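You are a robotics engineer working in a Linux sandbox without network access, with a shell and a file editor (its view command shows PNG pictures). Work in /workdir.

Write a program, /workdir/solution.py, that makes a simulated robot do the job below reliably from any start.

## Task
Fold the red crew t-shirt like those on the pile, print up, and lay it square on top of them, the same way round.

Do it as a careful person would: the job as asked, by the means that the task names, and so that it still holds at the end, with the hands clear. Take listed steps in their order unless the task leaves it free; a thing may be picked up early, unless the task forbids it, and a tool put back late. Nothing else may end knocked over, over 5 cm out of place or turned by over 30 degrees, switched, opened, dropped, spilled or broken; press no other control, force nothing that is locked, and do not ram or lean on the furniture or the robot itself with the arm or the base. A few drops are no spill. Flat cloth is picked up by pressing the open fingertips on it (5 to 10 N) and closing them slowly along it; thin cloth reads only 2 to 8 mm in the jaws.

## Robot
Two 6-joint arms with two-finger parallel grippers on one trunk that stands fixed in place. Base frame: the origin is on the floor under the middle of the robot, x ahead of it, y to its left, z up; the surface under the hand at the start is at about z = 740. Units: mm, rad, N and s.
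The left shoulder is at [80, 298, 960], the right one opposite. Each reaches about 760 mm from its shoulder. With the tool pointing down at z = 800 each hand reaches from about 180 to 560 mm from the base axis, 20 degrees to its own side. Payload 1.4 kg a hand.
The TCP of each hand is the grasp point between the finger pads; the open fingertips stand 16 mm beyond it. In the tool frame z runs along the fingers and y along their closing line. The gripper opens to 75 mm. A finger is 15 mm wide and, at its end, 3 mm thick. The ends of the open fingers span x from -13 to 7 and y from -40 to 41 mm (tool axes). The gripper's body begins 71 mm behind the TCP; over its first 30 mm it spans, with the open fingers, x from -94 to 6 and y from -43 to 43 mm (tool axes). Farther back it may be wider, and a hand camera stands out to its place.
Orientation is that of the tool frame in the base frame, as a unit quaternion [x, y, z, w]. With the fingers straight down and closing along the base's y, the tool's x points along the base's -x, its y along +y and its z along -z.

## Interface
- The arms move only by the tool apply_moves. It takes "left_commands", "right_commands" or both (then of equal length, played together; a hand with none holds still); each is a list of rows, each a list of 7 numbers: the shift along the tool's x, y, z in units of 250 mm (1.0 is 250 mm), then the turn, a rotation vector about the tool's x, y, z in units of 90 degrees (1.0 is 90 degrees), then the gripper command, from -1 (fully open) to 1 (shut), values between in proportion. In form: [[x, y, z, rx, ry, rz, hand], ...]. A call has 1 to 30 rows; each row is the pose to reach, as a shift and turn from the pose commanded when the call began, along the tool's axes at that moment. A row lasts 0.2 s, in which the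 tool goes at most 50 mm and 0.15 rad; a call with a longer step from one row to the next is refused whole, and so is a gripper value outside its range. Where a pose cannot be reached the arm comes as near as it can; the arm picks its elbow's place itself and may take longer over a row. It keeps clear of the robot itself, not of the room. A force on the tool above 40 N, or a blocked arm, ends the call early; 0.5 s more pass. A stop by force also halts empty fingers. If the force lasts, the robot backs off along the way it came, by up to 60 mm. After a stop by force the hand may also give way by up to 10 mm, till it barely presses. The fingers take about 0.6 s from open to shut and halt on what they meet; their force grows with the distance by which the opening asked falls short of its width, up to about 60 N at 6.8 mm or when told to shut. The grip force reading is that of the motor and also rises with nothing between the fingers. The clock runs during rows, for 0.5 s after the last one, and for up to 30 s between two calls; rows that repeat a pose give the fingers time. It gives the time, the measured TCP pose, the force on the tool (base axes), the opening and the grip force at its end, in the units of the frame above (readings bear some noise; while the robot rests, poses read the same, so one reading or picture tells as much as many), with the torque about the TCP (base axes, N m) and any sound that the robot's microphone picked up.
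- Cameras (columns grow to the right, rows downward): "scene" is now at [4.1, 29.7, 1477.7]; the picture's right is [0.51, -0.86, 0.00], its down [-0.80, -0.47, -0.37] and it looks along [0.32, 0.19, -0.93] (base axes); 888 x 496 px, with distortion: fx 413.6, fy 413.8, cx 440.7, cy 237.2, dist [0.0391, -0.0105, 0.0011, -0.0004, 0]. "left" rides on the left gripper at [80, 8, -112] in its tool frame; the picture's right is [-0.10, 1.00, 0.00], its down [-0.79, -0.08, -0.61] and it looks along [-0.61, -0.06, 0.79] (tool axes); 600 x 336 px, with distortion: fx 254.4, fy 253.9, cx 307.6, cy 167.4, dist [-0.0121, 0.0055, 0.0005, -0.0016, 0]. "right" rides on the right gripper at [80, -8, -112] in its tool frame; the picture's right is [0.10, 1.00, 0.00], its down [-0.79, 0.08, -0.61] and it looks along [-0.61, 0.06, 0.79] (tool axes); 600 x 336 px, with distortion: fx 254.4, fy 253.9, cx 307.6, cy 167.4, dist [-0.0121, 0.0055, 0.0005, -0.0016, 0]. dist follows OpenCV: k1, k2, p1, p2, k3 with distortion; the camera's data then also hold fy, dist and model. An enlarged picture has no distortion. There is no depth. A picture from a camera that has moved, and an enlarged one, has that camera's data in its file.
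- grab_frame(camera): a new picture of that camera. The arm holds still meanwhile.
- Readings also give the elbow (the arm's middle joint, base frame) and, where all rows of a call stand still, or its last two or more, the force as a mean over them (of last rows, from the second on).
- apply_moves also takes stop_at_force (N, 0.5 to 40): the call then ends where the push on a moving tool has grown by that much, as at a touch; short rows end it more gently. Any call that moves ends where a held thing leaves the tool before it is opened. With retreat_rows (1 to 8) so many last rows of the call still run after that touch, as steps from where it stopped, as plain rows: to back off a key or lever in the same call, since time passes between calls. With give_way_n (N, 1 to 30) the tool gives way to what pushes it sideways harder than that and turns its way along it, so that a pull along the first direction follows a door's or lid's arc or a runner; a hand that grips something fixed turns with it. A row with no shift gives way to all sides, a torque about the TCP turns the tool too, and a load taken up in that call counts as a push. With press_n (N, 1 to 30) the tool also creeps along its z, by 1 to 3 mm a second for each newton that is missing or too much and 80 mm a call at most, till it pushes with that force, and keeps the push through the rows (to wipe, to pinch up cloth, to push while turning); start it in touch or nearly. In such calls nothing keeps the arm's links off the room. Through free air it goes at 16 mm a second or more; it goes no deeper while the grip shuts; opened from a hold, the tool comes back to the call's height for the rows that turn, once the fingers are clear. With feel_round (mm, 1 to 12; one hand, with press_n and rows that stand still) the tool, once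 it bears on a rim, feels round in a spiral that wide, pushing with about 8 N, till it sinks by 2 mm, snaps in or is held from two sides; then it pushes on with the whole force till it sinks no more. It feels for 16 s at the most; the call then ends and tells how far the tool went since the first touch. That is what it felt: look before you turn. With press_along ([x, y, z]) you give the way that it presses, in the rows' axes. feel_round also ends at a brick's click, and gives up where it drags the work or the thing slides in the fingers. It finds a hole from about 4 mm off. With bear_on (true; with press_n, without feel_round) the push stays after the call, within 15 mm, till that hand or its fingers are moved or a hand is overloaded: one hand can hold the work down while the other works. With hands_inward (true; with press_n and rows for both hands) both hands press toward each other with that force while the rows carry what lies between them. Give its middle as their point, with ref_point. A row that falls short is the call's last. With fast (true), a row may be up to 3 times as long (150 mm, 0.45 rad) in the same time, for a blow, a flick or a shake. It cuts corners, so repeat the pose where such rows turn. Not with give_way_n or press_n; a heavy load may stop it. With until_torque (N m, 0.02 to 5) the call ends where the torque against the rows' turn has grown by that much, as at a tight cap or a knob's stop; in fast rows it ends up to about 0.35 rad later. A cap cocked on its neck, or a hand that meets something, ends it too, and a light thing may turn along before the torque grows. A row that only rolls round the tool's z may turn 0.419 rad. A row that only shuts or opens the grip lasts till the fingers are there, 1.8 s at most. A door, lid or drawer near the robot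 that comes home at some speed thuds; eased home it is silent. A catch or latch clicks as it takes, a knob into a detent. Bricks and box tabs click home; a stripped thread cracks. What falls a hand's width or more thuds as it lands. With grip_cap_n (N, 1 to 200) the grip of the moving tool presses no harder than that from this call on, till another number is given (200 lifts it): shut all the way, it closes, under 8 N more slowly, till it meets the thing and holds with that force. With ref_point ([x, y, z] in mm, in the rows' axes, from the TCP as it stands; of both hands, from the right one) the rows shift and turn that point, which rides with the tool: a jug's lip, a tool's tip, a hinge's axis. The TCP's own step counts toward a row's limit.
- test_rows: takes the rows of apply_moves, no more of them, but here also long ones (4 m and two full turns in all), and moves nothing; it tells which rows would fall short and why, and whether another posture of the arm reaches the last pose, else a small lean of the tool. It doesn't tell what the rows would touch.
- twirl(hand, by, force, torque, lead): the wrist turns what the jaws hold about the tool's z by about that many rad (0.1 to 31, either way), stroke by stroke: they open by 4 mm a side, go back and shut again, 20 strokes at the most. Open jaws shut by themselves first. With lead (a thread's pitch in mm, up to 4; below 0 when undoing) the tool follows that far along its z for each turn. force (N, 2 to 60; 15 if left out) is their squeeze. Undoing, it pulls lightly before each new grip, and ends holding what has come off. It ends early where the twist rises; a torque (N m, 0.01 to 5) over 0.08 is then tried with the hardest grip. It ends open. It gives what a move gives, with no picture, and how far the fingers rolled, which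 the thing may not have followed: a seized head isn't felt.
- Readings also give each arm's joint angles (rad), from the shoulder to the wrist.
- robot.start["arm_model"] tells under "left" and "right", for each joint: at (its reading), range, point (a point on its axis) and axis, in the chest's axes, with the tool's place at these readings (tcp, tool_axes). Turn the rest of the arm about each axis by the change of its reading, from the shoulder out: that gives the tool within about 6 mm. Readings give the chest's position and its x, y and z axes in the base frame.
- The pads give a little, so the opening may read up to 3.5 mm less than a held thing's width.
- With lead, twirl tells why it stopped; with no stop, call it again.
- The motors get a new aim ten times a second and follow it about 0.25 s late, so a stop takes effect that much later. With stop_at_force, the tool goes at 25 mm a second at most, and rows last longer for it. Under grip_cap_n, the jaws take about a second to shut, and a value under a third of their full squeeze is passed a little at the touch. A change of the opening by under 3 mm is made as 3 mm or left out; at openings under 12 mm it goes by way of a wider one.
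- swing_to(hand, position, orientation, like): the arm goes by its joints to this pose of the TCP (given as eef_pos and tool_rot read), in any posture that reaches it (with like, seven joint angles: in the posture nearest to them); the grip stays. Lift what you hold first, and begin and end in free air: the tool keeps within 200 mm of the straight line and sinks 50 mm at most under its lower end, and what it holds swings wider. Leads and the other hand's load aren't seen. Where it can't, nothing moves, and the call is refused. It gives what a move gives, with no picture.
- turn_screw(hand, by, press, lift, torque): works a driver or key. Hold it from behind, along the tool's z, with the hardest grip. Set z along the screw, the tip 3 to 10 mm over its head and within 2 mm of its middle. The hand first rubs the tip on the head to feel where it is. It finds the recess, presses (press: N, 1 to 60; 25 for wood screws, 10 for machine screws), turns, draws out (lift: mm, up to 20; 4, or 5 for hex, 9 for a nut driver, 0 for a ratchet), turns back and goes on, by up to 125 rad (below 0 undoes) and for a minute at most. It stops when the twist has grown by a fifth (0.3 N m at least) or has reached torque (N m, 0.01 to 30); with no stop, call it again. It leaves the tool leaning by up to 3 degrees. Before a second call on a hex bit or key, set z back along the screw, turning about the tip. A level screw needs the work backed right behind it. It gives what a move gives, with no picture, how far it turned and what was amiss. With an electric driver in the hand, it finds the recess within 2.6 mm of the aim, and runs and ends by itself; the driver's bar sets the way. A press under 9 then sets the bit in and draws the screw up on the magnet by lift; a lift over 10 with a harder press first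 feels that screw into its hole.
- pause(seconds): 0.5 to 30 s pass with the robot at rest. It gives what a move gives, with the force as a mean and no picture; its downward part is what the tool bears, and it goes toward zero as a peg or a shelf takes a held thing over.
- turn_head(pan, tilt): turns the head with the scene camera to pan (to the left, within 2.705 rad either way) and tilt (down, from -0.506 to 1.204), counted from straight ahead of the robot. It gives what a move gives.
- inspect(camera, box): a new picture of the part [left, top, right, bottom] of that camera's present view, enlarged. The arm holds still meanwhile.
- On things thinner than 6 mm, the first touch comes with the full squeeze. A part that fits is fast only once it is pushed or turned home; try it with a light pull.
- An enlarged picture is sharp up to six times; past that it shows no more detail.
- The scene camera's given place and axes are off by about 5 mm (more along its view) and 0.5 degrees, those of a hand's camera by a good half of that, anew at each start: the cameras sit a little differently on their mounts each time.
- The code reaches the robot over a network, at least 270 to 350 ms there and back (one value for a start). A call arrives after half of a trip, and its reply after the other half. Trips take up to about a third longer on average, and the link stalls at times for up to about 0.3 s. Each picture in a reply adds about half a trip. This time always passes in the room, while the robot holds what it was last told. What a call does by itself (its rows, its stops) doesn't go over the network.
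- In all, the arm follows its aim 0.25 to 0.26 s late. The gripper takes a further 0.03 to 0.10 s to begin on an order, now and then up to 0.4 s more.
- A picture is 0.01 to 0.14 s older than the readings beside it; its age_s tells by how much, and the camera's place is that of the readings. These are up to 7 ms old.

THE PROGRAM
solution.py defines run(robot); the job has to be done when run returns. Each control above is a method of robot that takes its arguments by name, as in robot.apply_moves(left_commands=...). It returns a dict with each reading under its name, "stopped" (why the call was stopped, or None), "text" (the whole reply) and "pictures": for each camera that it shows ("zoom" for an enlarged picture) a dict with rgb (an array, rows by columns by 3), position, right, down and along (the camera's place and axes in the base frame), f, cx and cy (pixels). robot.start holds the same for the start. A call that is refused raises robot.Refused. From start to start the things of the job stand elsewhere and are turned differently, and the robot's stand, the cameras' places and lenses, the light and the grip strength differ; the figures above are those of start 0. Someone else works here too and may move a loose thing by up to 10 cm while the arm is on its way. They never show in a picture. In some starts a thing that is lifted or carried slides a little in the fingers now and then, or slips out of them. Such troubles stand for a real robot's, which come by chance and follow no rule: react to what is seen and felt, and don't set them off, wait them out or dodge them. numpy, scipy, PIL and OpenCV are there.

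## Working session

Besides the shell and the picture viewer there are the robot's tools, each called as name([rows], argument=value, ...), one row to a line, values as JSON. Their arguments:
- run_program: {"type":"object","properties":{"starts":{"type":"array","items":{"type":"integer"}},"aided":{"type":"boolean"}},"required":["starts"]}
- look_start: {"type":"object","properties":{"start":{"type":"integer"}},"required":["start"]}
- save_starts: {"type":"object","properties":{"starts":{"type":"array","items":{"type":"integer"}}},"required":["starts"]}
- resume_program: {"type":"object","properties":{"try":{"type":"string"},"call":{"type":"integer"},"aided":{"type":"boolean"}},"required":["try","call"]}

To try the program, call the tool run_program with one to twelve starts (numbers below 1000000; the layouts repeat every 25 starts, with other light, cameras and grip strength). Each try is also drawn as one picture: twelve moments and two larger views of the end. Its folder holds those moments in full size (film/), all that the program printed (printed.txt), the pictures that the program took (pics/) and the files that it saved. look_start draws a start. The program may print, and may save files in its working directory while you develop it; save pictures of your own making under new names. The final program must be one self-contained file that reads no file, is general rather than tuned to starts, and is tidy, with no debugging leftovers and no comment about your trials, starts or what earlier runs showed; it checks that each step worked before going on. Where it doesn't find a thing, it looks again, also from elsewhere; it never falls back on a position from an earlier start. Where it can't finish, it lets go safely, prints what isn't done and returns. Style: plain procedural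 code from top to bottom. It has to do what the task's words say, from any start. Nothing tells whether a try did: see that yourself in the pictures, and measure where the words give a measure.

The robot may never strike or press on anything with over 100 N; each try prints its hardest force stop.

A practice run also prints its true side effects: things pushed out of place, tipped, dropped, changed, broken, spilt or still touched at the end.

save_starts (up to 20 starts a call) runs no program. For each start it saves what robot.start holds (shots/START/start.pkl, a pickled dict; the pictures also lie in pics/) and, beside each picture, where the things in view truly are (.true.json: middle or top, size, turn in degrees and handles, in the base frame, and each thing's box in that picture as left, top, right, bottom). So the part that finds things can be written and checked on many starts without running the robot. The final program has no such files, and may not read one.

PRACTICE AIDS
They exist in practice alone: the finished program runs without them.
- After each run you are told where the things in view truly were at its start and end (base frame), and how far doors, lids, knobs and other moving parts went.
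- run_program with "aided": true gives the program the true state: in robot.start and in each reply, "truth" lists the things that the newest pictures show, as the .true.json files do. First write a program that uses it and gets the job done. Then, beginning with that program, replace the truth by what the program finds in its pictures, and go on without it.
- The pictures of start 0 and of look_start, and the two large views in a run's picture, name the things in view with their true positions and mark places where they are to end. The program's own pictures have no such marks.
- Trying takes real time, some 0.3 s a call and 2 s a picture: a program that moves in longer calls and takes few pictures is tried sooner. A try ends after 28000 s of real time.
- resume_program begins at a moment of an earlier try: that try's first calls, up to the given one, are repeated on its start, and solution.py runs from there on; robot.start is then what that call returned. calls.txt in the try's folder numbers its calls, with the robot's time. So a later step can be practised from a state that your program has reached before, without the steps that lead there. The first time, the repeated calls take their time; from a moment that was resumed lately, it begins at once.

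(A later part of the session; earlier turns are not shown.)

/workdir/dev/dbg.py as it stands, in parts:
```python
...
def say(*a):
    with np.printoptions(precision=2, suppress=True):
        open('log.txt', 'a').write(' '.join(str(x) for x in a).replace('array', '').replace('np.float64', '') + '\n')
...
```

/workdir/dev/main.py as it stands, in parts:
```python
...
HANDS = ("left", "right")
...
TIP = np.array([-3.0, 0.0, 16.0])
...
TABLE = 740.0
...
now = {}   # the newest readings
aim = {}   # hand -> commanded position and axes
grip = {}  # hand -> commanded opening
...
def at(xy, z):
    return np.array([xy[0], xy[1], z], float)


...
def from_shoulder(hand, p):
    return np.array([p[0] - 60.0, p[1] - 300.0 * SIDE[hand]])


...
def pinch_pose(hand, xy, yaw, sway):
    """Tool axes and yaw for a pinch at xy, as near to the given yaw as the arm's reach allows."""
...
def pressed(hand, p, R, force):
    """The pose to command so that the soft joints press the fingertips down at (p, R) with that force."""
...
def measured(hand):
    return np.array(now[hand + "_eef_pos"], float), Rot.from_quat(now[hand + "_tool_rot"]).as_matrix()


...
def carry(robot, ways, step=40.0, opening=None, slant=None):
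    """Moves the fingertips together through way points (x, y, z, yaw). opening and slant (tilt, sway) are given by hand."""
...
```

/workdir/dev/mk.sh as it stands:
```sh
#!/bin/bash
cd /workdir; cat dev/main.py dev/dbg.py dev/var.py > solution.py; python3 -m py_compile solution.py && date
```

```bash
cd /workdir; sed -n 330,741p dev/main.py
```

```text
def disturbed(robot):
    """Whether cloth now lies where there was none at the last look."""
    cloth = colours(from_above(photo(robot), TABLE + 4))[0]
    say('disturbed', area(cloth & ~morph(seen["cloth"], cv2.MORPH_DILATE, 10)))
    return area(cloth & ~morph(seen["cloth"], cv2.MORPH_DILATE, 10)) > 1500


def shirt_extent(along, leftwards, degrees):
    """How far the shirt reaches from that point of its print, in a direction counted from the collar's."""
    return run_length(seen["shirt"], point_of(seen["mark"], along, leftwards), turned(seen["mark"][1], degrees))


def rumple():
    """How far the shirt's chest is from lying open and smooth; up to 1 is good."""
    along, across = relative(seen["mark"], GRID)
    plain = (np.abs(across) < 180) & (np.abs(along - 10) < 140) & (np.hypot(along - 190, across) > 112)
    plain &= morph(seen["shirt"], cv2.MORPH_ERODE, 12) & ~morph(morph(seen["ink"], cv2.MORPH_CLOSE, 20), cv2.MORPH_DILATE, 16)
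    creases = area(plain & (ndimage.gaussian_gradient_magnitude(np.log(seen["red"] + 8.0), 1.6) > 0.028))
    shoulders = min(shirt_extent(0, side * SIDE_FOLD, 0) for side in (-1, 1))
    neck = min(shirt_extent(0, side * 78, 0) for side in (-1, 1))
    seams = min(shirt_extent(-130, 0, side * 90) for side in (-1, 1))
    say('rumple', seen["mark"][0], round(angle_of(seen["mark"][1])), 'creases', creases, 'shoulders', shoulders, 'neck', neck, 'seams', seams)
    return max(creases / 3000, (SHOULDER - shoulders) / 20, (195 - neck) / 22, (240 - seams) / 22)


def print_on(picture, pile):
    """The place of the print that lies on top of the pile."""
    marks = prints(*colours(from_above(picture, PILE_TOP + 15))[1:])
    marks = [mark for mark in marks if np.linalg.norm(mark[0] - pile[0]) < 260]
    return min(marks, key=lambda mark: np.linalg.norm(mark[0] - pile[0]), default=None)


# ---------------------------------------------------------------- moving

def measured(hand):
    return np.array(now[hand + "_eef_pos"], float), Rot.from_quat(now[hand + "_tool_rot"]).as_matrix()


def tip_of(hand):
    return aim[hand][0] + aim[hand][1] @ TIP


def yaw_of(hand):
    p, R = aim[hand]
    upright = Rot.align_vectors([[0.0, 0.0, -1.0]], [R[:, 2]])[0].as_matrix() @ R
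    bearing = angle_of(from_shoulder(hand, p))
    return bearing + wrap(angle_of(-upright[:2, 0]) - bearing)


def holds(hand):
    return grip[hand] == 0 and now[hand + "_gripper_width"] > 0.7


def send(robot, rows, step=49.5, **options):
    """Plays rows of (position, axes, opening) for each hand, splitting steps that are too long. False if it ended early."""
    rows = {hand: list(steps) for hand, steps in rows.items()}
    while any(rows.values()):
        start = dict(aim)
        commands = {hand: [] for hand in rows}
        while any(rows[h] and len(commands[h]) < 30 for h in rows):
            shifts = {h: rows[h][0][0] - aim[h][0] for h in rows}
            turns = {h: Rot.from_matrix(aim[h][1].T @ rows[h][0][1]).as_rotvec() for h in rows}
            parts = np.ceil(max(max(np.linalg.norm(shifts[h]) / step, np.linalg.norm(turns[h]) / 0.148, 1.0) for h in rows))
            for h in rows:
                aim[h] = aim[h][0] + shifts[h] / parts, aim[h][1] @ Rot.from_rotvec(turns[h] / parts).as_matrix()
                grip[h] = rows[h][0][2]
                (p0, R0), (p, R) = start[h], aim[h]
                commands[h].append([*(R0.T @ (p - p0) / 250.0), *(Rot.from_matrix(R0.T @ R).as_rotvec() / (np.pi / 2)), 1.0 - grip[h] / 37.5])
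                if parts == 1:
                    rows[h].pop(0)
        reply = robot.apply_moves(**{hand + "_commands": steps for hand, steps in commands.items()}, **options)
        now.update(reply)
        log_extra(reply)
        if reply["stopped"] or any("out of reach" in key for key in reply):
            aim.update({hand: measured(hand) for hand in rows})
            return False
    return True


def carry(robot, ways, step=40.0, opening=None, slant=None):
    """Moves the fingertips together through way points (x, y, z, yaw). opening and slant (tilt, sway) are given by hand."""
    tracks = {}
    for hand, way in ways.items():
        way = np.array([[*tip_of(hand), yaw_of(hand)], *way], float)
        fine = np.concatenate([np.linspace(a, b, 5)[1:] for a, b in zip(way, way[1:])])
        turns = [aim[hand][1]] + [pose(hand, w[:3], w[3], *(slant or {}).get(hand, ())) for w in fine]
        tracks[hand] = np.vstack([way[0, :3], fine[:, :3]]) - np.array(turns) @ TIP, Rot.from_matrix(turns)
    cost = np.max([np.maximum(np.linalg.norm(np.diff(p, axis=0), axis=1) / step, (R[:-1].inv() * R[1:]).magnitude() / 0.145)
                   for p, R in tracks.values()], axis=0)
    clock = np.concatenate([[0.0], np.cumsum(cost + 1e-6)])
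    ticks = np.linspace(0.0, clock[-1], int(np.ceil(clock[-1])) + 1)[1:]
    rows = {}
    for hand, (p, R) in tracks.items():
        points = np.stack([np.interp(ticks, clock, column) for column in p.T], 1)
        width = (opening or grip)[hand]
        rows[hand] = [(point, axes, width) for point, axes in zip(points, Slerp(clock, R)(ticks).as_matrix())]
    return send(robot, rows)


def park(robot, hands=HANDS):
    """Takes the hands out of the head camera's view of the table."""
    ways = {}
    for hand in hands:
        p, s = tip_of(hand), SIDE[hand]
        if np.linalg.norm(p - [120, s * 560, 984]) > 30:
            ways[hand] = [(np.clip(p[0], 280, 650), p[1] + s * 30, max(p[2], 910), yaw_of(hand)),
                          (330, s * max(420, s * p[1]), 964, s * 30), (120, s * 560, 984, s * 60)]
    if ways and not carry(robot, ways, step=49):
        for hand in sorted(ways, key=lambda h: -SIDE[h] * tip_of(h)[1]):
            if not carry(robot, {hand: ways[hand][1:]}):
                raise Failed(f"the {hand} arm is blocked")
    aim.update({hand: measured(hand) for hand in ways})


def pinch(robot, spots, force):
    """Presses the open fingers on the cloth and shuts them. False, with the hands empty, if it was moved or not caught."""
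    for attempt in range(3):
        touch, yaws, width = {}, {}, {}
        for h, spot in spots.items():
            xy = spot.point + attempt * spot.shift
            R, yaws[h] = pinch_pose(h, xy, spot.yaw, spot.sway)
            width[h] = min(spot.opening + 5.0 * attempt, 75.0)
            sag = 3.0 + 6.0 * (np.linalg.norm(from_shoulder(h, xy)) / 620.0) ** 2
            touch[h] = at(xy, TABLE + sag) - R @ TIP, R
            say('pinch', h, xy.round(), round(spot.yaw), round(yaws[h]), round(np.degrees(np.arccos(-R[2, 2] * .999999))))
        if attempt == 0:
            carry(robot, {h: [(max(p[0], 280), p[1], TABLE + 134, yaws[h])] for h, (p, R) in touch.items()}, step=49, opening=width)
        send(robot, {h: [(*aim[h], width[h])] * (attempt > 0) + [(p + [0, 0, 55], R, width[h])] for h, (p, R) in touch.items()})
        log('hover')
        if attempt == 0 and disturbed(robot):
            return False
        send(robot, {h: [(p + [0, 0, dz], R, width[h]) for dz in (32, 17, 8, 2)] + [(*pressed(h, p, R, push), width[h]) for push in (2.0, 4.0, 6.0)]
                     for h, (p, R) in touch.items()})
        log('touched')
        more = {h: np.clip(force + attempt - now[h + "_force"][2], 0.0, 6.0) for h in spots}
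        send(robot, {h: [(*pressed(h, p, R, 6.0 + more[h] * share), g) for share, g in ((0.5, width[h]), (1.0, width[h]), (1.0, 0.0))]
                     for h, (p, R) in touch.items()}, grip_cap_n=45)
        log('closed')
        send(robot, {h: [(p + [0, 0, 14], R, 0.0)] for h, (p, R) in touch.items()}, step=20)
        log('raised')
        spots = {h: spot for h, spot in spots.items() if now[h + "_gripper_width"] < spot.thickness}
        if not spots:
            break
    if not all(map(holds, HANDS)):
        let_go(robot)
    return all(map(holds, HANDS))


def let_go(robot, order=(HANDS,)):
    """Opens both hands and takes them away, one group of hands after the other."""
    log('down')
    send(robot, {h: [(*aim[h], 30.0)] for h in HANDS})
    for hands in order:
        carry(robot, {h: [(*(tip_of(h) - 25 * aim[h][1][:, 2] + [0, 0, 35]), yaw_of(h))] for h in hands}, step=25)
        park(robot, hands)
    log('released')


# ---------------------------------------------------------------- spreading and halving

def hang_and_lay(robot, end, span, drop, yaw, path):
    """Lets the held shirt hang free, then draws it down towards the robot along path, given as (ahead of end, height)."""
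    ways = {}
    for h in HANDS:
        p = tip_of(h)
        ways[h] = [(max(p[0] + 20, 290), p[1], TABLE + 90, yaw_of(h))]
        ways[h] += [(*point_of(end, ahead, SIDE[h] * span / 2), TABLE + z, yaw + angle_of(end[1]))
                    for ahead, z in [(290, drop - 60), (370, drop + 60), *path]]
    if not carry(robot, {h: way[:4] for h, way in ways.items()}):
        carry(robot, {h: way[3:4] for h, way in ways.items()})
    log('hanging')
    snap(robot)
    if not carry(robot, {h: way[4:] for h, way in ways.items()}, step=32):
        carry(robot, {h: way[-2:] for h, way in ways.items()})
    let_go(robot)


def spread(robot):
    """Lifts the shirt by its side seams, well below the waist, so that its upper half falls open."""
    if seen["mark"] is None or abs(angle_of(seen["mark"][1])) > 50:
        points = GRID[seen["shirt"]]
        near = points[points[:, 0] < points[:, 0].min() + 90]
        seen["mark"] = near[np.argmin(np.linalg.norm(near - near.mean(0), axis=1))] + [225, 0], heading(0)
    mark = seen["mark"]
    bunched = shirt_extent(0, 0, 0) + shirt_extent(0, 0, 180) < 430 and shirt_extent(0, 0, 0) < 135
    spots = {}
    for h in HANDS:
        # A bunched hem is taken along in the right hand, so that it does not come to lie under the waist.
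        with_hem = bunched and h == "right"
        depth = P['depth'] if with_hem else 249
        while True:
            seam = shirt_extent(-depth, 0, 90 * SIDE[h])
            point = point_of(mark, -depth, SIDE[h] * np.clip(seam - 14, 70, 232))
            if depth < 130 or (point[0] > 235 and seam > 0.8 * min(shirt_extent(40 - depth, 0, 90 * SIDE[h]), 240)):
                break
            depth -= 5
        spots[h] = Spot(point, -7 * SIDE[h] * left_of(mark[1]), angle_of(mark[1]), 75 if bunched else 46, sway=P['sway'] * with_hem)
    say('NOTE spread', bunched)
    span = min(np.linalg.norm(spots["left"].point - spots["right"].point) + 40, 430)
    end = np.array([248.0, np.clip(pile_corners(seen["pile"])[:, 1].max() + 297, 60, 260)]), heading(0)
    if pinch(robot, spots, 8.0):
        hang_and_lay(robot, end, span, 428, 0, [(452, 468), (432, 418), (232, 263), (48, 105), (0, 14)])


def halve(robot):
    """Lifts the shirt at its waist; the hem half hangs on the near side and comes to lie underneath."""
    mark, spots = seen["mark"], {}
    for h in HANDS:
        depth = np.clip(shirt_extent(-100, SIDE[h] * 190, 180) + 94, 145, WAIST_FOLD)
        outline = shirt_extent(15 - depth, 0, 90 * SIDE[h])
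        # An outline wider than the shirt is the hem showing from below, which must stay out of the pinch.
        across = np.interp(outline, (120, 238, 250, 270), (98, 216, 216, 205))
        spots[h] = Spot(point_of(mark, -depth, SIDE[h] * across), -5 * SIDE[h] * left_of(mark[1]), angle_of(mark[1]) + 90, 36)
    say('NOTE halve')
    if pinch(robot, spots, 8.5):
        end, span = (np.array([268.0, 230.0]), heading(-5)), np.linalg.norm(tip_of("left") - tip_of("right")) + 13
        hang_and_lay(robot, end, span, 345, 90, [(458, 397), (465, 379), (447, 350), (255, 282), (20, 45), (0, 14)])


def spread_and_halve(robot):
    """Works on the shirt until it lies open and folded in half. The demands ease with each further lift."""
    while True:
        look(robot)
        step = spread
        if seen["mark"] and abs(angle_of(seen["mark"][1])) <= 50:
            length = np.median([shirt_extent(-100, across, 180) + 100 for across in (-170, 0, 170)])
            unevenness, skew = rumple() / (1.0 + 0.5 * max(seen["lifts"] - 2, 0)), angle_of(seen["mark"][1])
            say('lengths', [shirt_extent(-100, across, 180) + 100 for across in (-170, 0, 170)], 'unevenness', round(unevenness, 2))
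            in_place = abs(skew + 5) < 7 and np.linalg.norm(seen["mark"][0] - [437, 215]) < 45
            if in_place and length < WAIST_FOLD + 25 and unevenness < 2.5:
                return
            if length < 215 or (unevenness < 1.3 and abs(skew) < 12):
                step = halve
        seen["lifts"] += 1
        if seen["lifts"] > 9:
            raise Failed("the shirt does not come to lie smooth and folded in half")
        step(robot)


# ---------------------------------------------------------------- sliding the pile

def push_track(pile, goal):
    """The track along which one fingertip pushes the pile to the goal, the way of the pushed side, and how hard that is (up to 1)."""
    middle, up = pile
    turn = wrap(angle_of(goal[1]) - angle_of(up))
    push = heading(angle_of(goal[0] - middle) - turn / 2)
    length = max(np.linalg.norm(goal[0] - middle), 1.0) / np.sinc(turn / 360)
    sides = [(s * up, PILE_HALF_LENGTH, PILE_HALF_WIDTH - 35) for s in (-1, 1)]
    sides += [(s * left_of(up), PILE_HALF_WIDTH, PILE_HALF_LENGTH - 35) for s in (-1, 1)]
    normal, depth, usable = max(sides, key=lambda side: side[0] @ push)
    # The pile turns by the push's lever over the square of its radius of gyration for each mm that it slides.
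    offset = -(120.0 ** 2 * np.radians(turn) / length + depth * (left_of(normal) @ push)) / (normal @ push)
    lever = np.clip(offset, -usable, usable) * left_of(normal) - (depth + 6) * normal
    track = [middle + length * s * np.sinc(s * turn / 360) * turned(push, s * turn / 2) + turned(lever + 12 * push * (s > 0), s * turn)
             for s in np.linspace(0, 1, 6)]
    strain = max(abs(offset) / usable, np.degrees(np.arccos(min(normal @ push, 1.0))) / 25)
    return [track[0] - 26 * normal, *track, track[-1] - 40 * turned(normal, turn)], angle_of(normal), strain


def slide_pile(robot, goal):
    """Pushes the pile with the shut right hand, slanted so that only its tip touches, low on the pile's side."""
    picture, pile = photo(robot), seen["pile"]
    before = print_on(picture, pile)
    seen["cloth"] = colours(from_above(picture, TABLE + 4))[0]
    track, way, _ = push_track(pile, goal)
    turn = wrap(angle_of(goal[1]) - angle_of(pile[1]))
    if 35 < way < 135:
        yaws, slant = (0, 0), (0, 14)
    elif -60 < way <= 35:
        yaws, slant = (way + 90, way + 90), (0, -14)
    else:
        yaws, slant = (wrap(way + 180), wrap(way + 180) + 0.8 * turn), (-15, 0)
    points = [(max(x, 222), y, TABLE + 4, yaw) for (x, y), yaw in zip(track, np.linspace(*yaws, len(track)))]
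    slant = {"right": slant}
    carry(robot, {"right": [(330, -480, 990, -20), (*points[0][:2], TABLE + 190, yaws[0])]}, step=49, opening={"right": 0}, slant=slant)
    if not disturbed(robot):
        if carry(robot, {"right": points[:-1]}, step=18, slant=slant):
            carry(robot, {"right": points[-1:]}, slant=slant)
        carry(robot, {"right": [(*tip_of("right")[:2], TABLE + 170, yaws[1])]}, slant=slant)
        seen["pile"] = goal
    park(robot)
    after = print_on(photo(robot), seen["pile"])
    if before and after:
        turn = angle_of(after[1]) - angle_of(before[1])
        seen["pile"] = after[0] + turned(pile[0] - before[0], turn), turned(pile[1], turn)
    say('NOTE slid', (seen["pile"][0] - goal[0]).round(), round(angle_of(seen["pile"][1]) - angle_of(goal[1])))


def awkwardness(pile):
    """By how many mm the pile lies too far off for the left hand, too near to the robot or too near to the halved shirt."""
    corner = point_of(pile, -165, -120)
    return max(np.linalg.norm(from_shoulder("left", corner)) - 630, 285 - corner[0], (pile_corners(pile)[:, 1].max() + 55) / 2, 0.0)


def fetch_pile(robot, home):
    """Slides the pile to where both hands reach it and from where one push takes it home again."""
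    options = []
    for goal in [(np.array([x, y], float), heading(a)) for x in range(460, 591, 10) for y in range(-360, -239, 10) for a in range(-50, -25, 4)]:
        if awkwardness(goal) < 25:
            strain = max(push_track(seen["pile"], goal)[2], push_track(goal, home)[2])
            cost = 200 * max(strain, 0.8) + 600 * max(strain, 1.0) + 2 * awkwardness(goal)
            options.append((cost + 0.2 * abs(goal[0][0] - 505) + 0.5 * abs(angle_of(goal[1]) + 38), goal))
    slide_pile(robot, min(options, key=lambda option: option[0])[1])


def is_home(home, distance, degrees):
    return np.linalg.norm(seen["pile"][0] - home[0]) < distance and abs(wrap(angle_of(seen["pile"][1]) - angle_of(home[1]))) < degrees


def return_pile(robot, home):
    for _ in range(3):
        if not is_home(home, 32, 20):
            slide_pile(robot, (home[0], seen["pile"][1]) if is_home(home, 90, 15) else home)
    if not is_home(home, 45, 27):
        raise Failed("the pile is not back in its place")


# ---------------------------------------------------------------- folding the sides

def fold_onto_pile(robot):
    """Drapes the halved shirt on the pile, its left side first. False if the shirt is still on the table."""
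    mark, pile = seen["mark"], seen["pile"]
    say('TARGET', *pile[0].round(1), angle_of(pile[1]))
    stations = {"left": 20 - shirt_extent(0, -SIDE_FOLD, 180), "right": min(shirt_extent(0, -SIDE_FOLD, 0), SHOULDER) - 34}
    spots = {"left": Spot(point_of(mark, stations["left"], -SIDE_FOLD), 5 * mark[1], -20, P['a']),
             "right": Spot(point_of(mark, stations["right"], -SIDE_FOLD), -12 * mark[1], angle_of(mark[1]) + 20, 58, thickness=3.7)}
    if not pinch(robot, spots, 9.0):
        return False

    # (to the collar, leftwards, height) on the pile: the left side is dragged flat, then the chest is rolled back over it.
    path = [(0, -140, 510), (4, -105, 385), (4, 172, 290), (4, 147, 235), (-4, -66, 60), (-7, -126, 18)]
    ways = {}
    for h in HANDS:
        along = stations[h] - P['stretch'] * SIDE[h]
        yaw = min(angle_of(pile[1]) - 20, -50) if h == "left" else angle_of(pile[1]) + 20
        ways[h] = [(*point_of(mark, along + 20, 50 - SIDE_FOLD), TABLE + 110, yaw_of(h)),
                   (*(mark[0] + along * heading(-20) + [20, -30]), TABLE + 330, -20 - 20 * SIDE[h]),
                   (*(mark[0] + along * heading(-30) + [20, -140]), PILE_TOP + 520, -30 - 20 * SIDE[h])]
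        ways[h] += [(*point_of(pile, along + ahead, leftwards), PILE_TOP + z, yaw) for ahead, leftwards, z in path]
    slant = {"right": (25, 0)}
    if not carry(robot, {h: way[:4] for h, way in ways.items()}, step=32, slant=slant) or not all(map(holds, HANDS)):
        put_back(robot)
        return False
    log('hanging')
    snap(robot)
    if not (carry(robot, {h: way[4:7] for h, way in ways.items()}, step=25, slant=slant)
            and carry(robot, {h: way[7:] for h, way in ways.items()}, step=22, slant=slant)) and tip_of("left")[2] > PILE_TOP + 70:
        put_back(robot)
        return False
    snap(robot)
    let_go(robot, order=(["right"], ["left"]))
    return True


def put_back(robot):
    """Lays whatever the hands still hold down on the free part of the table."""
    say('NOTE put back')
    if any(map(holds, HANDS)):
        if tip_of("left")[1] < 0:
            carry(robot, {h: [(*point_of(([450, -40], heading(-30)), -140 * SIDE[h], 0), PILE_TOP + 520, -30 - 20 * SIDE[h])] for h in HANDS})
        carry(robot, {h: [(*point_of(([440, y], heading(-15)), -140 * SIDE[h], 0), z, -10 - 20 * SIDE[h])
                          for y, z in ((240, tip_of(h)[2]), (60, TABLE + 25))] for h in HANDS})
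    let_go(robot)


def check_fold(robot):
    picture, pile = photo(robot), seen["pile"]
    mark = print_on(picture, pile)
    if mark is None:
        raise Failed("no print shows on top of the pile")
    along, across = relative(pile, GRID[morph(colours(from_above(picture, PILE_TOP + 5))[0], cv2.MORPH_OPEN, 6)])
    say('NOTE check', np.round(relative(pile, mark[0])), round(angle_of(mark[1]) - angle_of(pile[1])), np.round([along.max(), along.min(), across.max(), across.min()]))
    if abs(relative(pile, mark[0])[1]) > 30 or mark[1] @ pile[1] < np.cos(np.radians(12)):
        raise Failed("the shirt lies folded on the pile, but not square")
    if max(along.max() - PILE_HALF_LENGTH, -along.min() - PILE_HALF_LENGTH - 15, np.abs(across).max() - PILE_HALF_WIDTH) > 25:
        raise Failed("the shirt lies folded on the pile, but stands out beyond it")


# ---------------------------------------------------------------- the job

def run(robot):
    now.update(robot.start)
    seen.clear()
    seen["lifts"] = 0
    for hand in HANDS:
        aim[hand], grip[hand] = measured(hand), 75.0
    variant(robot)
    home = None
    try:
        for _ in range(8):
            spread_and_halve(robot)
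            if awkwardness(seen["pile"]) > 45:
                home = home or seen["pile"]
                fetch_pile(robot, home)
            elif fold_onto_pile(robot):
                log_pats(robot)
                check_fold(robot)
                break
        else:
            raise Failed("the shirt is not on the pile")
    except (Failed, robot.Refused) as trouble:
        print("Not done:", trouble)
        if any(map(holds, HANDS)):
            put_back(robot)
    try:
        park(robot)
        if home:
            return_pile(robot, home)
    except (Failed, robot.Refused) as trouble:
        print("Not done:", trouble)
```

```bash
cd /workdir; cat dev/t8.py dev/fake.py; cat dev/tru.py; cat dev/fin.py; cat /tmp/c.py; ls runs | tail -14
```

```text
"""dry run of solution.py, fed with the pictures of run 010"""
import sys,os,glob,pickle,time; sys.path.insert(0,'/workdir/dev'); os.chdir('/tmp'); starts=[int(a) for a in sys.argv[1:]]; sys.argv=sys.argv[:1]
src=open('/workdir/dev/fake.py').read().replace("S.run(r)","test(S,r)").replace("if cam[2]<762 or","if").replace("worst[0]<0.02","worst[0]<0.02 and worst[1][2]>750").replace("s.d[h+'_tool_rot']=list","s.d[h+'_gripper_width']=max(4.5,37.5*(1-r[6]));s.d[h+'_tool_rot']=list")
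exec(src)
from tv import load
def test(S,r):
    S.say=lambda *a:print(*a); S.log_extra=lambda r:None; S.snap=lambda *a:None
    d=f'/workdir/runs/010_start{N}/pics'; zs=[load(f) for f in sorted(glob.glob(d+'/*_zoom.png'))]; sc=load(sorted(glob.glob(d+'/*_scene.png'))[1])
    if 'AGAIN' not in open(d+'/../log.txt').read(): del zs[1]
    k=[0]
    r.grab_frame=lambda **kw:{'pictures':{'scene':sc}}; r.inspect=lambda **kw:{'pictures':{'zoom':zs[min(k[0],len(zs)-1)]}}
    lg,cr=S.let_go,S.carry
    def let_go(r,**kw): lg(r,**kw); k[0]+=1
    def carry(r,w,step=40,**kw):
        if step==18: k[0]+=1
        return cr(r,w,step,**kw)
    S.let_go,S.carry=let_go,carry
    t=time.time(); S.run(r); print('cpu',time.time()-t)
for N in starts:
    print('=====',N); run(N)
"""kinematic dry run: checks row lengths and reach"""
import sys,pickle,importlib.util,numpy as np
from scipy.spatial.transform import Rotation as Rot
def run(start):
    spec=importlib.util.spec_from_file_location('s','/workdir/solution.py'); S=importlib.util.module_from_spec(spec); spec.loader.exec_module(S)
    class R:
        Refused=RuntimeError
        def __init__(s):
            s.start=pickle.load(open(f'/workdir/shots/{start}/start.pkl','rb')); s.d=dict(s.start)
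        def rep(s,dt=0.5):
            s.d['time_s']+=dt; d=dict(s.d); d['pictures']=dict(d['pictures'],zoom=d['pictures']['scene']); return d
        def apply_moves(s,**k):
            n=0
            for h in S.HANDS:
                rows=k.get(h+'_commands')
                if not rows: continue
                n=len(rows)
                p0=np.array(s.d[h+'_eef_pos']);R0=Rot.from_quat(s.d[h+'_tool_rot']); lp,lR=p0,R0; worst=(9,None)
                for r in rows:
                    p=p0+R0.apply(np.array(r[:3])*250);Rr=R0*Rot.from_rotvec(np.array(r[3:6])*np.pi/2)
                    f=3 if k.get('fast') else 1
                    assert np.linalg.norm(p-lp)<=50*f and (lR.inv()*Rr).magnitude()<=.15*f,(p,lp)
                    lp,lR=p,Rr
                    q,room=S.joints(h,p,Rr.as_matrix())
                    if room<worst[0]: worst=(room,p.round(),q)
                    cam=p+Rr.apply([80,0,-112])
                    if cam[2]<762 or (cam[0]<190 and abs(cam[1])<435 and 850<cam[2]<915): print('  !! camera',h,cam.round())
                if worst[0]<0.02: print('  !! reach',h,worst)
                s.d[h+'_eef_pos']=[round(float(v),1) for v in p];s.d[h+'_tool_rot']=list(Rr.as_quat())
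            return s.rep(n*.2+.9)
        def swing_to(s,hand,position,orientation,**k):
            s.d[hand+'_eef_pos']=position;s.d[hand+'_tool_rot']=orientation; return s.rep(2)
        def __getattr__(s,n): return lambda **k: s.rep()
    r=R(); S.log=lambda t:None; S.run(r); print('start',start,'time',r.d['time_s'])
for a in sys.argv[1:]: run(int(a))
"""true bundle in the true pile frame"""
import sys,re,glob,numpy as np
run=sys.argv[1]
for d in sorted(glob.glob(f'/workdir/runs/{run}_start*'),key=lambda d:int(d.split('start')[1])):
    L=open(d+'/log.txt').read().split('\n'); k=[i for i,l in enumerate(L) if 'NOTE check' in l]
    if not k: continue
    for k in k:
        sh=[l for l in L[:k] if 'own_corners' in l]
        if not sh: continue
        sh=sh[-1]; pl=[l for l in L[:k+4] if re.search(r'769\], yaw',l)][-1]
        num=lambda key,l:np.array(eval(re.search(key+r': (\[.*?\])(, [a-z]|\})',l).group(1)),float)
        c=num('centre',pl)[:2]; a=np.radians(float(re.search(r'yaw: (-?\d+)',pl).group(1))+90); up=np.array([np.cos(a),np.sin(a)]); M=np.array([up,[-up[1],up[0]]])
        f=lambda P:' '.join('(%4.0f,%4.0f)'%tuple(M@(p[:2]-c)) for p in np.atleast_2d(P))
        cs=num(' corners',sh); r=(cs[:,:2]-c)@M.T; cs=cs[np.argsort(np.arctan2(r[:,1],r[:,0]))]
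        print('%3s'%d.split('start')[1],'NR FR FL NL',f(cs),'neck',f(num('neck',sh)),'hem',f(num('own_corners',sh)[:2]),'slv',f(num('own_corners',sh)[2:]),re.search(r'top_z: (\d+)',sh).group(1),L[k][11:])
"""final bundle in the pile's own frame, from the picture taken before the pile is pushed back"""
import sys,glob,re,os,cv2,numpy as np
sys.path.insert(0,'/workdir/dev')
from tv import load
import lib as S
S.say=lambda *a:None
run=sys.argv[1]; ss=sys.argv[2].split(','); k=int(sys.argv[3]) if len(sys.argv)>3 else -2; kp=int(sys.argv[4]) if len(sys.argv)>4 else k-1
res=float(os.environ.get('R',1.2)); C=int(os.environ.get('C',4)); ims=[]
for s in ss:
    d=f'/workdir/runs/{run}_start{s}'; err=S.camera_error(load(sorted(glob.glob(d+'/pics/*_scene.png'))[1]))
    fs=sorted(glob.glob(d+'/pics/*_zoom.png')); m=re.findall(r'TARGET (\S+) (\S+) (\S+)',open(d+'/log.txt').read()) if os.path.exists(d+'/log.txt') else []
    if m: c0,up=np.array([float(m[-1][0]),float(m[-1][1])]),S.heading(float(m[-1][2]))
    else: p=S.find_pile(S.corrected(load(fs[kp]),err)); c0,up=p[0]+14.5*p[1],p[1]
    c=S.corrected(load(fs[k]),err)
    A,L=np.meshgrid(np.arange(240,-240,-res),np.arange(220,-220,-res),indexing='ij')
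    P=np.dstack([c0+A[...,None]*up+L[...,None]*S.left_of(up),A*0+790]); uv=S.project(c,P).astype(np.float32)
    im=cv2.remap(c['rgb'],uv[...,0],uv[...,1],cv2.INTER_CUBIC)[:,:,::-1]; r=im[...,2].astype(float); mk=r>1.5*im[...,1]+6
    im=np.clip(im*(190/np.percentile(r[mk],80)),0,255).astype(np.uint8).copy(); o=im.copy()
    px=lambda a,l:(int((220-l)/res),int((240-a)/res))
    for g,col in ((0,(255,255,0)),(25,(0,160,0)),(-25,(0,255,0))): cv2.rectangle(o,px(186+g,143+g),px(-186-g,-143-g),col,1)
    im=cv2.addWeighted(im,.55,o,.45,0); cv2.putText(im,s,(4,18),0,.6,(255,0,0),2); ims.append(im)
while len(ims)%C: ims.append(ims[0]*0)
cv2.imwrite('/tmp/a.png',np.vstack([np.hstack(ims[i:i+C]) for i in range(0,len(ims),C)]))
import sys; sys.path.insert(0,'/workdir')
import numpy as np, solution as S
np.set_printoptions(precision=0,suppress=True)
def arm(hand,tip,yaw,tilt=0):
    tip=np.array(tip,float); R=S.pose(hand,tip,yaw,tilt); p=tip-R@S.TIP; q,room=S.joints(hand,p,R)
    out=S.at(S.heading(np.degrees(q[0])),0); sh=np.array([60,300*S.SIDE[hand],960.])+20*out; el=sh+264*(np.sin(q[1])*out+[0,0,np.cos(q[1])])
    w=p-166.2*R[:,2]-44*R[:,0]; pitch=np.arctan2(-R[2,2],R[:,2]@out); w4=w-74*(np.cos(pitch)*out-[0,0,np.sin(pitch)])
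    return dict(R=R,p=p,sh=sh,el=el,w=w,w4=w4,cam=p+R@[80,0,-112],body=p+R@[-94,0,-90],lean=np.degrees(np.arccos(-R[2,2])))
def seg(p,a,b):
    t=np.clip((p-a)@(b-a)/((b-a)@(b-a)),0,1); return np.linalg.norm(p-a-t*(b-a))
for name,l,r in (('10 down',(261,-250,799),(525,-387,799)),('10 stuck',(262,-245,824),(528,-382,816)),('10 rel',(261,-250,859),(525,-387,859)),('19 down',(263,-237,799),(519,-439,799)),('19 rel',(263,-237,859),(519,-439,859)),('19 up',(280,-237,910),(519,-439,910)),('15 rel',(273,-255,859),(520,-431,859)),('15 up',(280,-255,910),(520,-431,910)),('7 up',(282,-272,910),(537,-446,910))):
    L=arm('left',l,-55); Rr=arm('right',r,-5)
    print(name,'lean',round(L['lean']),'w',L['w'],'w4',L['w4'],'cam',L['cam'],'el',Rr['el'],{k:round(seg(L[k],Rr['sh'],Rr['el'])) for k in ('w','w4','cam','body')})
011_start7
011_start9
012_start1
012_start10
012_start11
012_start14
012_start19
012_start2
012_start3
012_start4
012_start5
012_start6
012_start8
012_start9
```

```bash
cd /workdir; for s in 5 11; do echo == $s; grep -v truth runs/012_start$s/log.txt | sed -n '/TARGET/,/hanging/p' | cut -c1-420; done; echo; grep -h -A2 TARGET runs/012_start*/log.txt | grep pinch | paste - - ; grep -h -A2 TARGET runs/011_start*/log.txt | grep pinch | paste - -;  grep -v truth runs/011_start19/log.txt | sed -n '/TARGET/,/hanging/p' | cut -c1-420
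```

```text
== 5
TARGET 496.0 -265.8 -37.09781296660387
pinch left [286.  94.] -20 -20 0
pinch right [563.  77.] 16 16 36
[95s/1281] hover | l (285,94,821) e(2,-1,6) F(-1,-0,1) w46.0 g0 | r (550,74,818) e(-2,0,3) F(-8,-7,-1) w58.5 g0
disturbed 0.0
   EXTRA None {'right hand out of reach, approached as far as the arm can': 'row 6 (row 6: the arm would meet the other arm; short by 14.0 mm and 0.035 rad)'}
[98s/1324] touched | l (284,95,762) e(0,0,0) F(-1,0,2) w46.0 g0 | r (555,77,769) e(0,0,0) F(-7,-5,3) w58.5 g0
   EXTRA None {'right hand out of reach, approached as far as the arm can': 'row 1 (row 1: the arm would meet the other arm; short by 27.0 mm and 0.052 rad)'}
[99s/1367] closed | l (284,95,760) e(0,0,0) F(0,0,6) w46.0 g0 | r (555,79,769) e(0,0,0) F(4,3,5) w58.2 g0
[101s/1452] raised | l (280,100,764) e(-3,5,-10) F(-1,1,2) w2.8 g56 | r (550,76,769) e(-2,3,-5) F(6,6,3) w6.0 g45
[109s/1772] hanging | l (302,-276,1249) e(20,-7,-36) F(2,-0,0) w2.8 g56 | r (523,-435,1273) e(13,23,-18) F(-2,2,-0) w5.8 g43
== 11
TARGET 515.3 -260.6 -37.98857112271216
pinch left [278.  99.] -20 -20 0
pinch right [559.  71.] 14 14 34
[88s/1139] hover | l (282,102,819) e(7,2,4) F(-1,0,-0) w54.0 g0 | r (546,71,819) e(-2,2,4) F(-7,-6,-0) w57.6 g0
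disturbed 0.0
[91s/1191] touched | l (279,103,761) e(9,-2,9) F(1,0,8) w53.8 g0 | r (547,72,764) e(15,14,40) F(2,3,4) w57.6 g0
[94s/1338] closed | l (279,105,760) e(10,-2,11) F(1,1,8) w2.9 g59 | r (550,79,762) e(32,29,66) F(-1,-0,10) w3.6 g54
[96s/1405] raised | l (281,104,772) e(5,3,-3) F(1,-0,-1) w2.7 g59 | r (546,72,775) e(-2,4,-0) F(-6,-4,-1) w3.6 g53
pinch right [547.  72.] 14 14 32
[97s/1449] hover | l (281,104,772) e(5,3,-3) F(0,0,-0) w2.7 g59 | r (535,71,817) e(-1,1,1) F(4,3,-2) w62.8 g0
   EXTRA None {'right hand out of reach, approached as far as the arm can': 'row 7 (row 7: the arm would meet the other arm; short by 14.0 mm and 0.035 rad)'}
[100s/1511] touched | l (281,104,772) e(5,3,-3) F(0,1,-1) w2.7 g59 | r (535,74,765) e(0,0,0) F(1,1,5) w62.8 g0
   EXTRA None {'right hand out of reach, approached as far as the arm can': 'row 1 (row 1: the arm would meet the other arm; short by 29.0 mm and 0.07 rad)'}
[101s/1542] closed | l (281,103,772) e(5,3,-2) F(0,0,-1) w2.7 g59 | r (535,74,765) e(0,0,0) F(2,2,5) w62.8 g0
[102s/1595] raised | l (281,103,772) e(5,3,-2) F(0,0,-0) w2.7 g58 | r (534,71,766) e(-2,2,-9) F(-2,0,3) w21.4 g0
[111s/1904] hanging | l (322,-254,1260) e(25,4,-25) F(0,5,-9) w2.6 g59 | r (531,-425,1276) e(5,29,-14) F(-2,4,2) w5.7 g53

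pinch left [272.  93.] -20 -20 0	pinch right [548.  60.] 13 13 30
pinch left [281.  97.] -20 -20 0	pinch right [561.  72.] 15 15 34
pinch left [278.  99.] -20 -20 0	pinch right [559.  71.] 14 14 34
pinch left [289.  93.] -20 -20 0	pinch right [547.  62.] 13 13 30
pinch left [279.  97.] -20 -20 0	pinch right [561.  72.] 15 15 34
pinch left [271.  94.] -20 -20 0	pinch right [546.  67.] 14 14 32
pinch left [278. 102.] -20 -20 0	pinch right [561.  74.] 14 14 34
pinch left [277. 102.] -20 -20 0	pinch right [565.  70.] 14 14 36
pinch left [286.  94.] -20 -20 0	pinch right [563.  77.] 16 16 36
pinch left [275.  94.] -20 -20 0	pinch right [562.  59.] 13 13 34
pinch left [278.  97.] -20 -20 0	pinch right [565.  72.] 15 15 36
pinch left [272.  96.] -20 -20 0	pinch right [559.  68.] 15 15 34
pinch {'left': (([281., 101.]), -20, -20, 0), 'right': (([559.,  71.]), 14, 14, 34)}	pinch {'left': (([262.,  95.]), -20, -20, 4), 'right': (([539.,  69.]), 15, 15, 30)}
pinch {'left': (([256.,  95.]), -20, -20, 6), 'right': (([547.,  80.]), 17, 17, 32)}	pinch {'left': (([273.,  99.]), -20, -20, 0), 'right': (([549.,  75.]), 15, 15, 32)}
pinch {'left': (([268.,  98.]), -20, -20, 2), 'right': (([550.,  78.]), 16, 16, 34)}	pinch {'left': (([278., 102.]), -20, -20, 0), 'right': (([555.,  79.]), 15, 15, 34)}
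pinch {'left': (([277.,  99.]), -20, -20, 0), 'right': (([552.,  71.]), 14, 14, 32)}	pinch {'left': (([259.,  95.]), -20, -20, 6), 'right': (([551.,  80.]), 17, 17, 34)}
pinch {'left': (([243., 102.]), -20, -20, 12), 'right': (([548.,  66.]), 13, 13, 32)}	pinch {'left': (([266., 100.]), -20, -20, 2), 'right': (([553.,  78.]), 15, 15, 34)}
pinch {'left': (([255., 102.]), -20, -20, 8), 'right': (([535.,  71.]), 14, 14, 30)}	
TARGET 499.0 -270.3 -36.93923945371695
pinch {'left': (([243., 102.]), -20, -20, 12), 'right': (([548.,  66.]), 13, 13, 32)}
[359s/5567] hover | l (244,101,820) e(1,-1,5) F(-2,2,1) w55.1 g0 | r (536,61,817) e(-1,-2,1) F(-4,-5,1) w54.6 g0
disturbed 0.0
[362s/5594] touched | l (243,100,762) e(2,-6,9) F(0,-1,4) w55.1 g0 | r (536,63,761) e(14,10,34) F(3,2,5) w54.6 g0
[364s/5663] closed | l (243,105,761) e(3,-4,14) F(1,-0,7) w3.9 g60 | r (539,70,759) e(29,24,57) F(-2,-1,9) w3.4 g59
[366s/5699] raised | l (244,102,774) e(0,-0,0) F(0,1,-1) w3.9 g59 | r (533,66,770) e(-5,2,-4) F(-6,-5,0) w3.4 g59
pinch {'right': (([541.,  67.]), 13, 13, 30)}
   EXTRA None {'right hand out of reach, approached as far as the arm can': 'row 2 (row 2: the arm would meet the other arm; short by 6.0 mm and 0.0 rad)'}
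[368s/5722] hover | l (244,102,775) e(0,-0,0) F(0,0,-0) w3.9 g59 | r (529,62,805) e(0,0,0) F(3,3,-2) w59.8 g0
[370s/5750] touched | l (244,102,775) e(0,-0,0) F(0,0,-0) w3.9 g59 | r (533,67,762) e(17,12,35) F(2,3,4) w59.8 g0
[373s/5801] closed | l (244,102,775) e(0,-0,1) F(1,0,-0) w3.9 g59 | r (533,77,760) e(33,32,63) F(-2,-0,10) w3.9 g53
[375s/5839] raised | l (244,102,775) e(0,-0,1) F(1,-0,-1) w3.6 g59 | r (530,71,777) e(-1,7,2) F(3,4,-1) w3.6 g52
[384s/6036] hanging | l (263,-245,1275) e(14,1,-12) F(-0,5,-8) w3.4 g59 | r (487,-442,1289) e(-14,12,-2) F(-4,3,-3) w3.6 g52
```

```bash
cd /workdir; cat > dev/e8.py <<'EOF'

def rows_to(h, poses):
    p0, R0 = aim[h]
    return [[*(R0.T @ (p - p0) / 250.0), *(Rot.from_matrix(R0.T @ R).as_rotvec() / (np.pi / 2)), 0.0] for p, R in poses]
def tp(h, xy, yaw):
    R, y = pinch_pose(h, np.array(xy, float), yaw, 0)
    sag = 3.0 + 6.0 * (np.linalg.norm(from_shoulder(h, xy)) / 620.0) ** 2
    return at(xy, TABLE + sag) - R @ TIP, R
def run(robot):
    now.update(robot.start)
    for hand in HANDS:
        aim[hand], grip[hand] = measured(hand), 50.0
    carry(robot, {'left': [(280, 200, 900, -20)], 'right': [(540, -30, 900, 15)]})
    def meets(l, ly, r, ry, fl=8, fr=12):
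        L = tp('left', l, ly); Rr = tp('right', r, ry)
        Ls = [(L[0] + [0, 0, 55], L[1]), (L[0] + [0, 0, 14], L[1]), (L[0] + [0, 0, 14], L[1]), (L[0] + [0, 0, 14], L[1]), pressed('left', *L, fl)]
        Rs = [(Rr[0] + [0, 0, 55], Rr[1]), Rr, pressed('right', *Rr, 6), pressed('right', *Rr, fr), pressed('right', *Rr, fr)]
        t = robot.test_rows(left_commands=rows_to('left', Ls), right_commands=rows_to('right', Rs))['text']
        return t
    say(meets((286, 94), -20, (563, 77), 16)); say(meets((250, 94), -20, (563, 77), 16))
    for r in ((560, 75), (555, 50)):
      for ly in (-25, -20, -10, 0):
        for ry in (10, 15, 25, 35):
            lo, hi = 220, 380
            while hi - lo > 5:
                m = (lo + hi) / 2
                t = meets((m, 95), ly, r, ry)
                if 'other arm' in t: hi = m; last = t
                else: lo = m
            import re
            say(r, ly, ry, lo, re.findall(r'row \d', last)[:3])
EOF
cat dev/main.py dev/dbg.py dev/e8.py > solution.py
```

```text
(no output)
```

run_program(starts=[0], aided=true)

```text
start 0: the program ran to its end; ended at 64 s after 163 calls; force stops 0; side effects: none; picture: runs/013_start0/film.png
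truly, at the start (base frame, mm): red crew t-shirt middle [478.0, 155.0, 757.0], its own corners (two of the hem, then the upper outer ends) [[236.0, 265.0, 742.0], [375.0, -86.0, 742.0], [610.0, -15.0, 766.0], [487.0, 338.0, 753.0]], the middle of its top edge [653.0, 185.0, 742.0], 45% lying open; folded crew t-shirt middle [536.0, -340.0, 769.0], turned -80.0 degrees; folded crew t-shirt middle [538.0, -327.0, 749.0], turned -83.0 degrees
truly, at the end (base frame, mm): red crew t-shirt middle [478.0, 155.0, 757.0], its own corners (two of the hem, then the upper outer ends) [[236.0, 265.0, 742.0], [375.0, -86.0, 742.0], [610.0, -15.0, 766.0], [487.0, 338.0, 753.0]], the middle of its top edge [653.0, 185.0, 742.0], 45% lying open; folded crew t-shirt middle [536.0, -340.0, 769.0], turned -80.0 degrees; folded crew t-shirt middle [538.0, -327.0, 749.0], turned -83.0 degrees
```

```bash
cd /workdir; bash dev/mk.sh; cat runs/013_start0/log.txt
```

```text
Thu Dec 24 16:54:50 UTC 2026
right hand would fall short: row 2, 3, 4, 5 (row 2: the arm would meet the other arm; short by 13.0 mm and 0.0 rad; another posture of the arm reaches the last pose)
right hand would fall short: row 3, 4, 5 (row 3: the arm would meet the other arm; short by 7.0 mm and 0.017 rad; another posture of the arm reaches the last pose)
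(560, 75) -25 10 220 ['row 4', 'row 4']
(560, 75) -25 15 275.0 ['row 4', 'row 4']
(560, 75) -25 25 290.0 ['row 3', 'row 3']
(560, 75) -25 35 305.0 ['row 3', 'row 3']
(560, 75) -20 10 220 ['row 4', 'row 4']
(560, 75) -20 15 220 ['row 4', 'row 4']
(560, 75) -20 25 290.0 ['row 3', 'row 3']
(560, 75) -20 35 305.0 ['row 3', 'row 3']
(560, 75) -10 10 300.0 ['row 1', 'row 1']
(560, 75) -10 15 285.0 ['row 3', 'row 3']
(560, 75) -10 25 295.0 ['row 2', 'row 2']
(560, 75) -10 35 310.0 ['row 3', 'row 3']
(560, 75) 0 10 220 ['row 4', 'row 4']
(560, 75) 0 15 290.0 ['row 2', 'row 2']
(560, 75) 0 25 320.0 ['row 1', 'row 1', 'row 1']
(560, 75) 0 35 315.0 ['row 2', 'row 2']
(555, 50) -25 10 300.0 ['row 3', 'row 3']
(555, 50) -25 15 300.0 ['row 3', 'row 3']
(555, 50) -25 25 310.0 ['row 3', 'row 3']
(555, 50) -25 35 325.0 ['row 3', 'row 3']
(555, 50) -20 10 300.0 ['row 3', 'row 3']
(555, 50) -20 15 305.0 ['row 3', 'row 3']
(555, 50) -20 25 310.0 ['row 3', 'row 3']
(555, 50) -20 35 325.0 ['row 3', 'row 3']
(555, 50) -10 10 305.0 ['row 3', 'row 3']
(555, 50) -10 15 305.0 ['row 3', 'row 3']
(555, 50) -10 25 340.0 ['row 1', 'row 1', 'row 1']
(555, 50) -10 35 325.0 ['row 4', 'row 4']
(555, 50) 0 10 310.0 ['row 2', 'row 2']
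(555, 50) 0 15 310.0 ['row 3', 'row 3']
(555, 50) 0 25 345.0 ['row 1', 'row 1', 'row 1']
(555, 50) 0 35 330.0 ['row 4', 'row 4']
```

```bash
cd /workdir; python3 - <<'EOF'
s=open('dev/e8.py').read()
s=s[:s.index("    say(meets((286")]+'''    import re
    for r in ((560, 75), (558, 50)):
      for ly, ry in ((-20, 10), (-20, 20), (-20, 30), (-8, 10), (-8, 20), (-8, 30), (-32, 20)):
        out = []
        for x in (250, 270, 290, 310):
            lo, hi = 30, 158
            while hi - lo > 4:
                m = (lo + hi) / 2
                t = meets((x, m), ly, r, ry)
                if 'other arm' in t: lo = m; last = t
                else: hi = m
            out.append((x, hi, re.findall(r'(\\w)\\w+ hand would fall short: row (\\d)', last)))
        say(r, ly, ry, out)
'''
open('dev/e8.py','w').write(s)
EOF
cat dev/main.py dev/dbg.py dev/e8.py > solution.py
```

```text
(no output)
```

run_program(starts=[0], aided=true)

```text
start 0: the program ran to its end; ended at 110 s after 281 calls; force stops 0; side effects: none; picture: runs/014_start0/film.png
truly, at the start (base frame, mm): red crew t-shirt middle [478.0, 155.0, 757.0], its own corners (two of the hem, then the upper outer ends) [[236.0, 265.0, 742.0], [375.0, -86.0, 742.0], [610.0, -15.0, 766.0], [487.0, 338.0, 753.0]], the middle of its top edge [653.0, 185.0, 742.0], 45% lying open; folded crew t-shirt middle [536.0, -340.0, 769.0], turned -80.0 degrees; folded crew t-shirt middle [538.0, -327.0, 749.0], turned -83.0 degrees
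truly, at the end (base frame, mm): red crew t-shirt middle [478.0, 155.0, 757.0], its own corners (two of the hem, then the upper outer ends) [[236.0, 265.0, 742.0], [375.0, -86.0, 742.0], [610.0, -15.0, 766.0], [487.0, 338.0, 753.0]], the middle of its top edge [653.0, 185.0, 742.0], 45% lying open; folded crew t-shirt middle [536.0, -340.0, 769.0], turned -80.0 degrees; folded crew t-shirt middle [538.0, -327.0, 749.0], turned -83.0 degrees
```

```bash
cd /workdir; bash dev/mk.sh; cat runs/014_start0/log.txt
```

```text
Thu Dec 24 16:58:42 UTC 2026
(560, 75) -20 10 [(250, 122.0, [('r', '4')]), (270, 94.0, [('r', '4')]), (290, 122.0, [('r', '4')]), (310, 150.0, [('r', '3')])]
(560, 75) -20 20 [(250, 98.0, [('r', '4')]), (270, 78.0, [('r', '4')]), (290, 98.0, [('r', '3')]), (310, 126.0, [('r', '2')])]
(560, 75) -20 30 [(250, 86.0, [('r', '4')]), (270, 66.0, [('r', '4')]), (290, 86.0, [('r', '4')]), (310, 110.0, [('r', '2')])]
(560, 75) -8 10 [(250, 110.0, [('r', '4')]), (270, 98.0, [('r', '4')]), (290, 114.0, [('r', '3')]), (310, 146.0, [('r', '3')])]
(560, 75) -8 20 [(250, 94.0, [('r', '4')]), (270, 82.0, [('r', '4')]), (290, 94.0, [('r', '3')]), (310, 122.0, [('r', '3')])]
(560, 75) -8 30 [(250, 78.0, [('r', '4')]), (270, 66.0, [('r', '4')]), (290, 82.0, [('r', '4')]), (310, 106.0, [('r', '3')])]
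(560, 75) -32 20 [(250, 86.0, [('r', '4')]), (270, 82.0, [('r', '4')]), (290, 102.0, [('r', '3')]), (310, 130.0, [('r', '3')])]
(558, 50) -20 10 [(250, 86.0, [('r', '4')]), (270, 66.0, [('r', '4')]), (290, 90.0, [('r', '4')]), (310, 110.0, [('r', '3')])]
(558, 50) -20 20 [(250, 54.0, [('r', '4')]), (270, 54.0, [('r', '4')]), (290, 74.0, [('r', '4')]), (310, 94.0, [('r', '3')])]
(558, 50) -20 30 [(250, 42.0, [('r', '4')]), (270, 42.0, [('r', '4')]), (290, 62.0, [('r', '4')]), (310, 82.0, [('r', '3')])]
(558, 50) -8 10 [(250, 78.0, [('r', '4')]), (270, 66.0, [('r', '4')]), (290, 82.0, [('r', '4')]), (310, 106.0, [('r', '3')])]
(558, 50) -8 20 [(250, 54.0, [('r', '4')]), (270, 54.0, [('r', '4')]), (290, 66.0, [('r', '4')]), (310, 90.0, [('r', '4')])]
(558, 50) -8 30 [(250, 34.0, [('r', '4')]), (270, 42.0, [('r', '4')]), (290, 54.0, [('r', '4')]), (310, 78.0, [('r', '4')])]
(558, 50) -32 20 [(250, 54.0, [('r', '4')]), (270, 58.0, [('r', '4')]), (290, 78.0, [('r', '4')]), (310, 98.0, [('r', '3')])]
```

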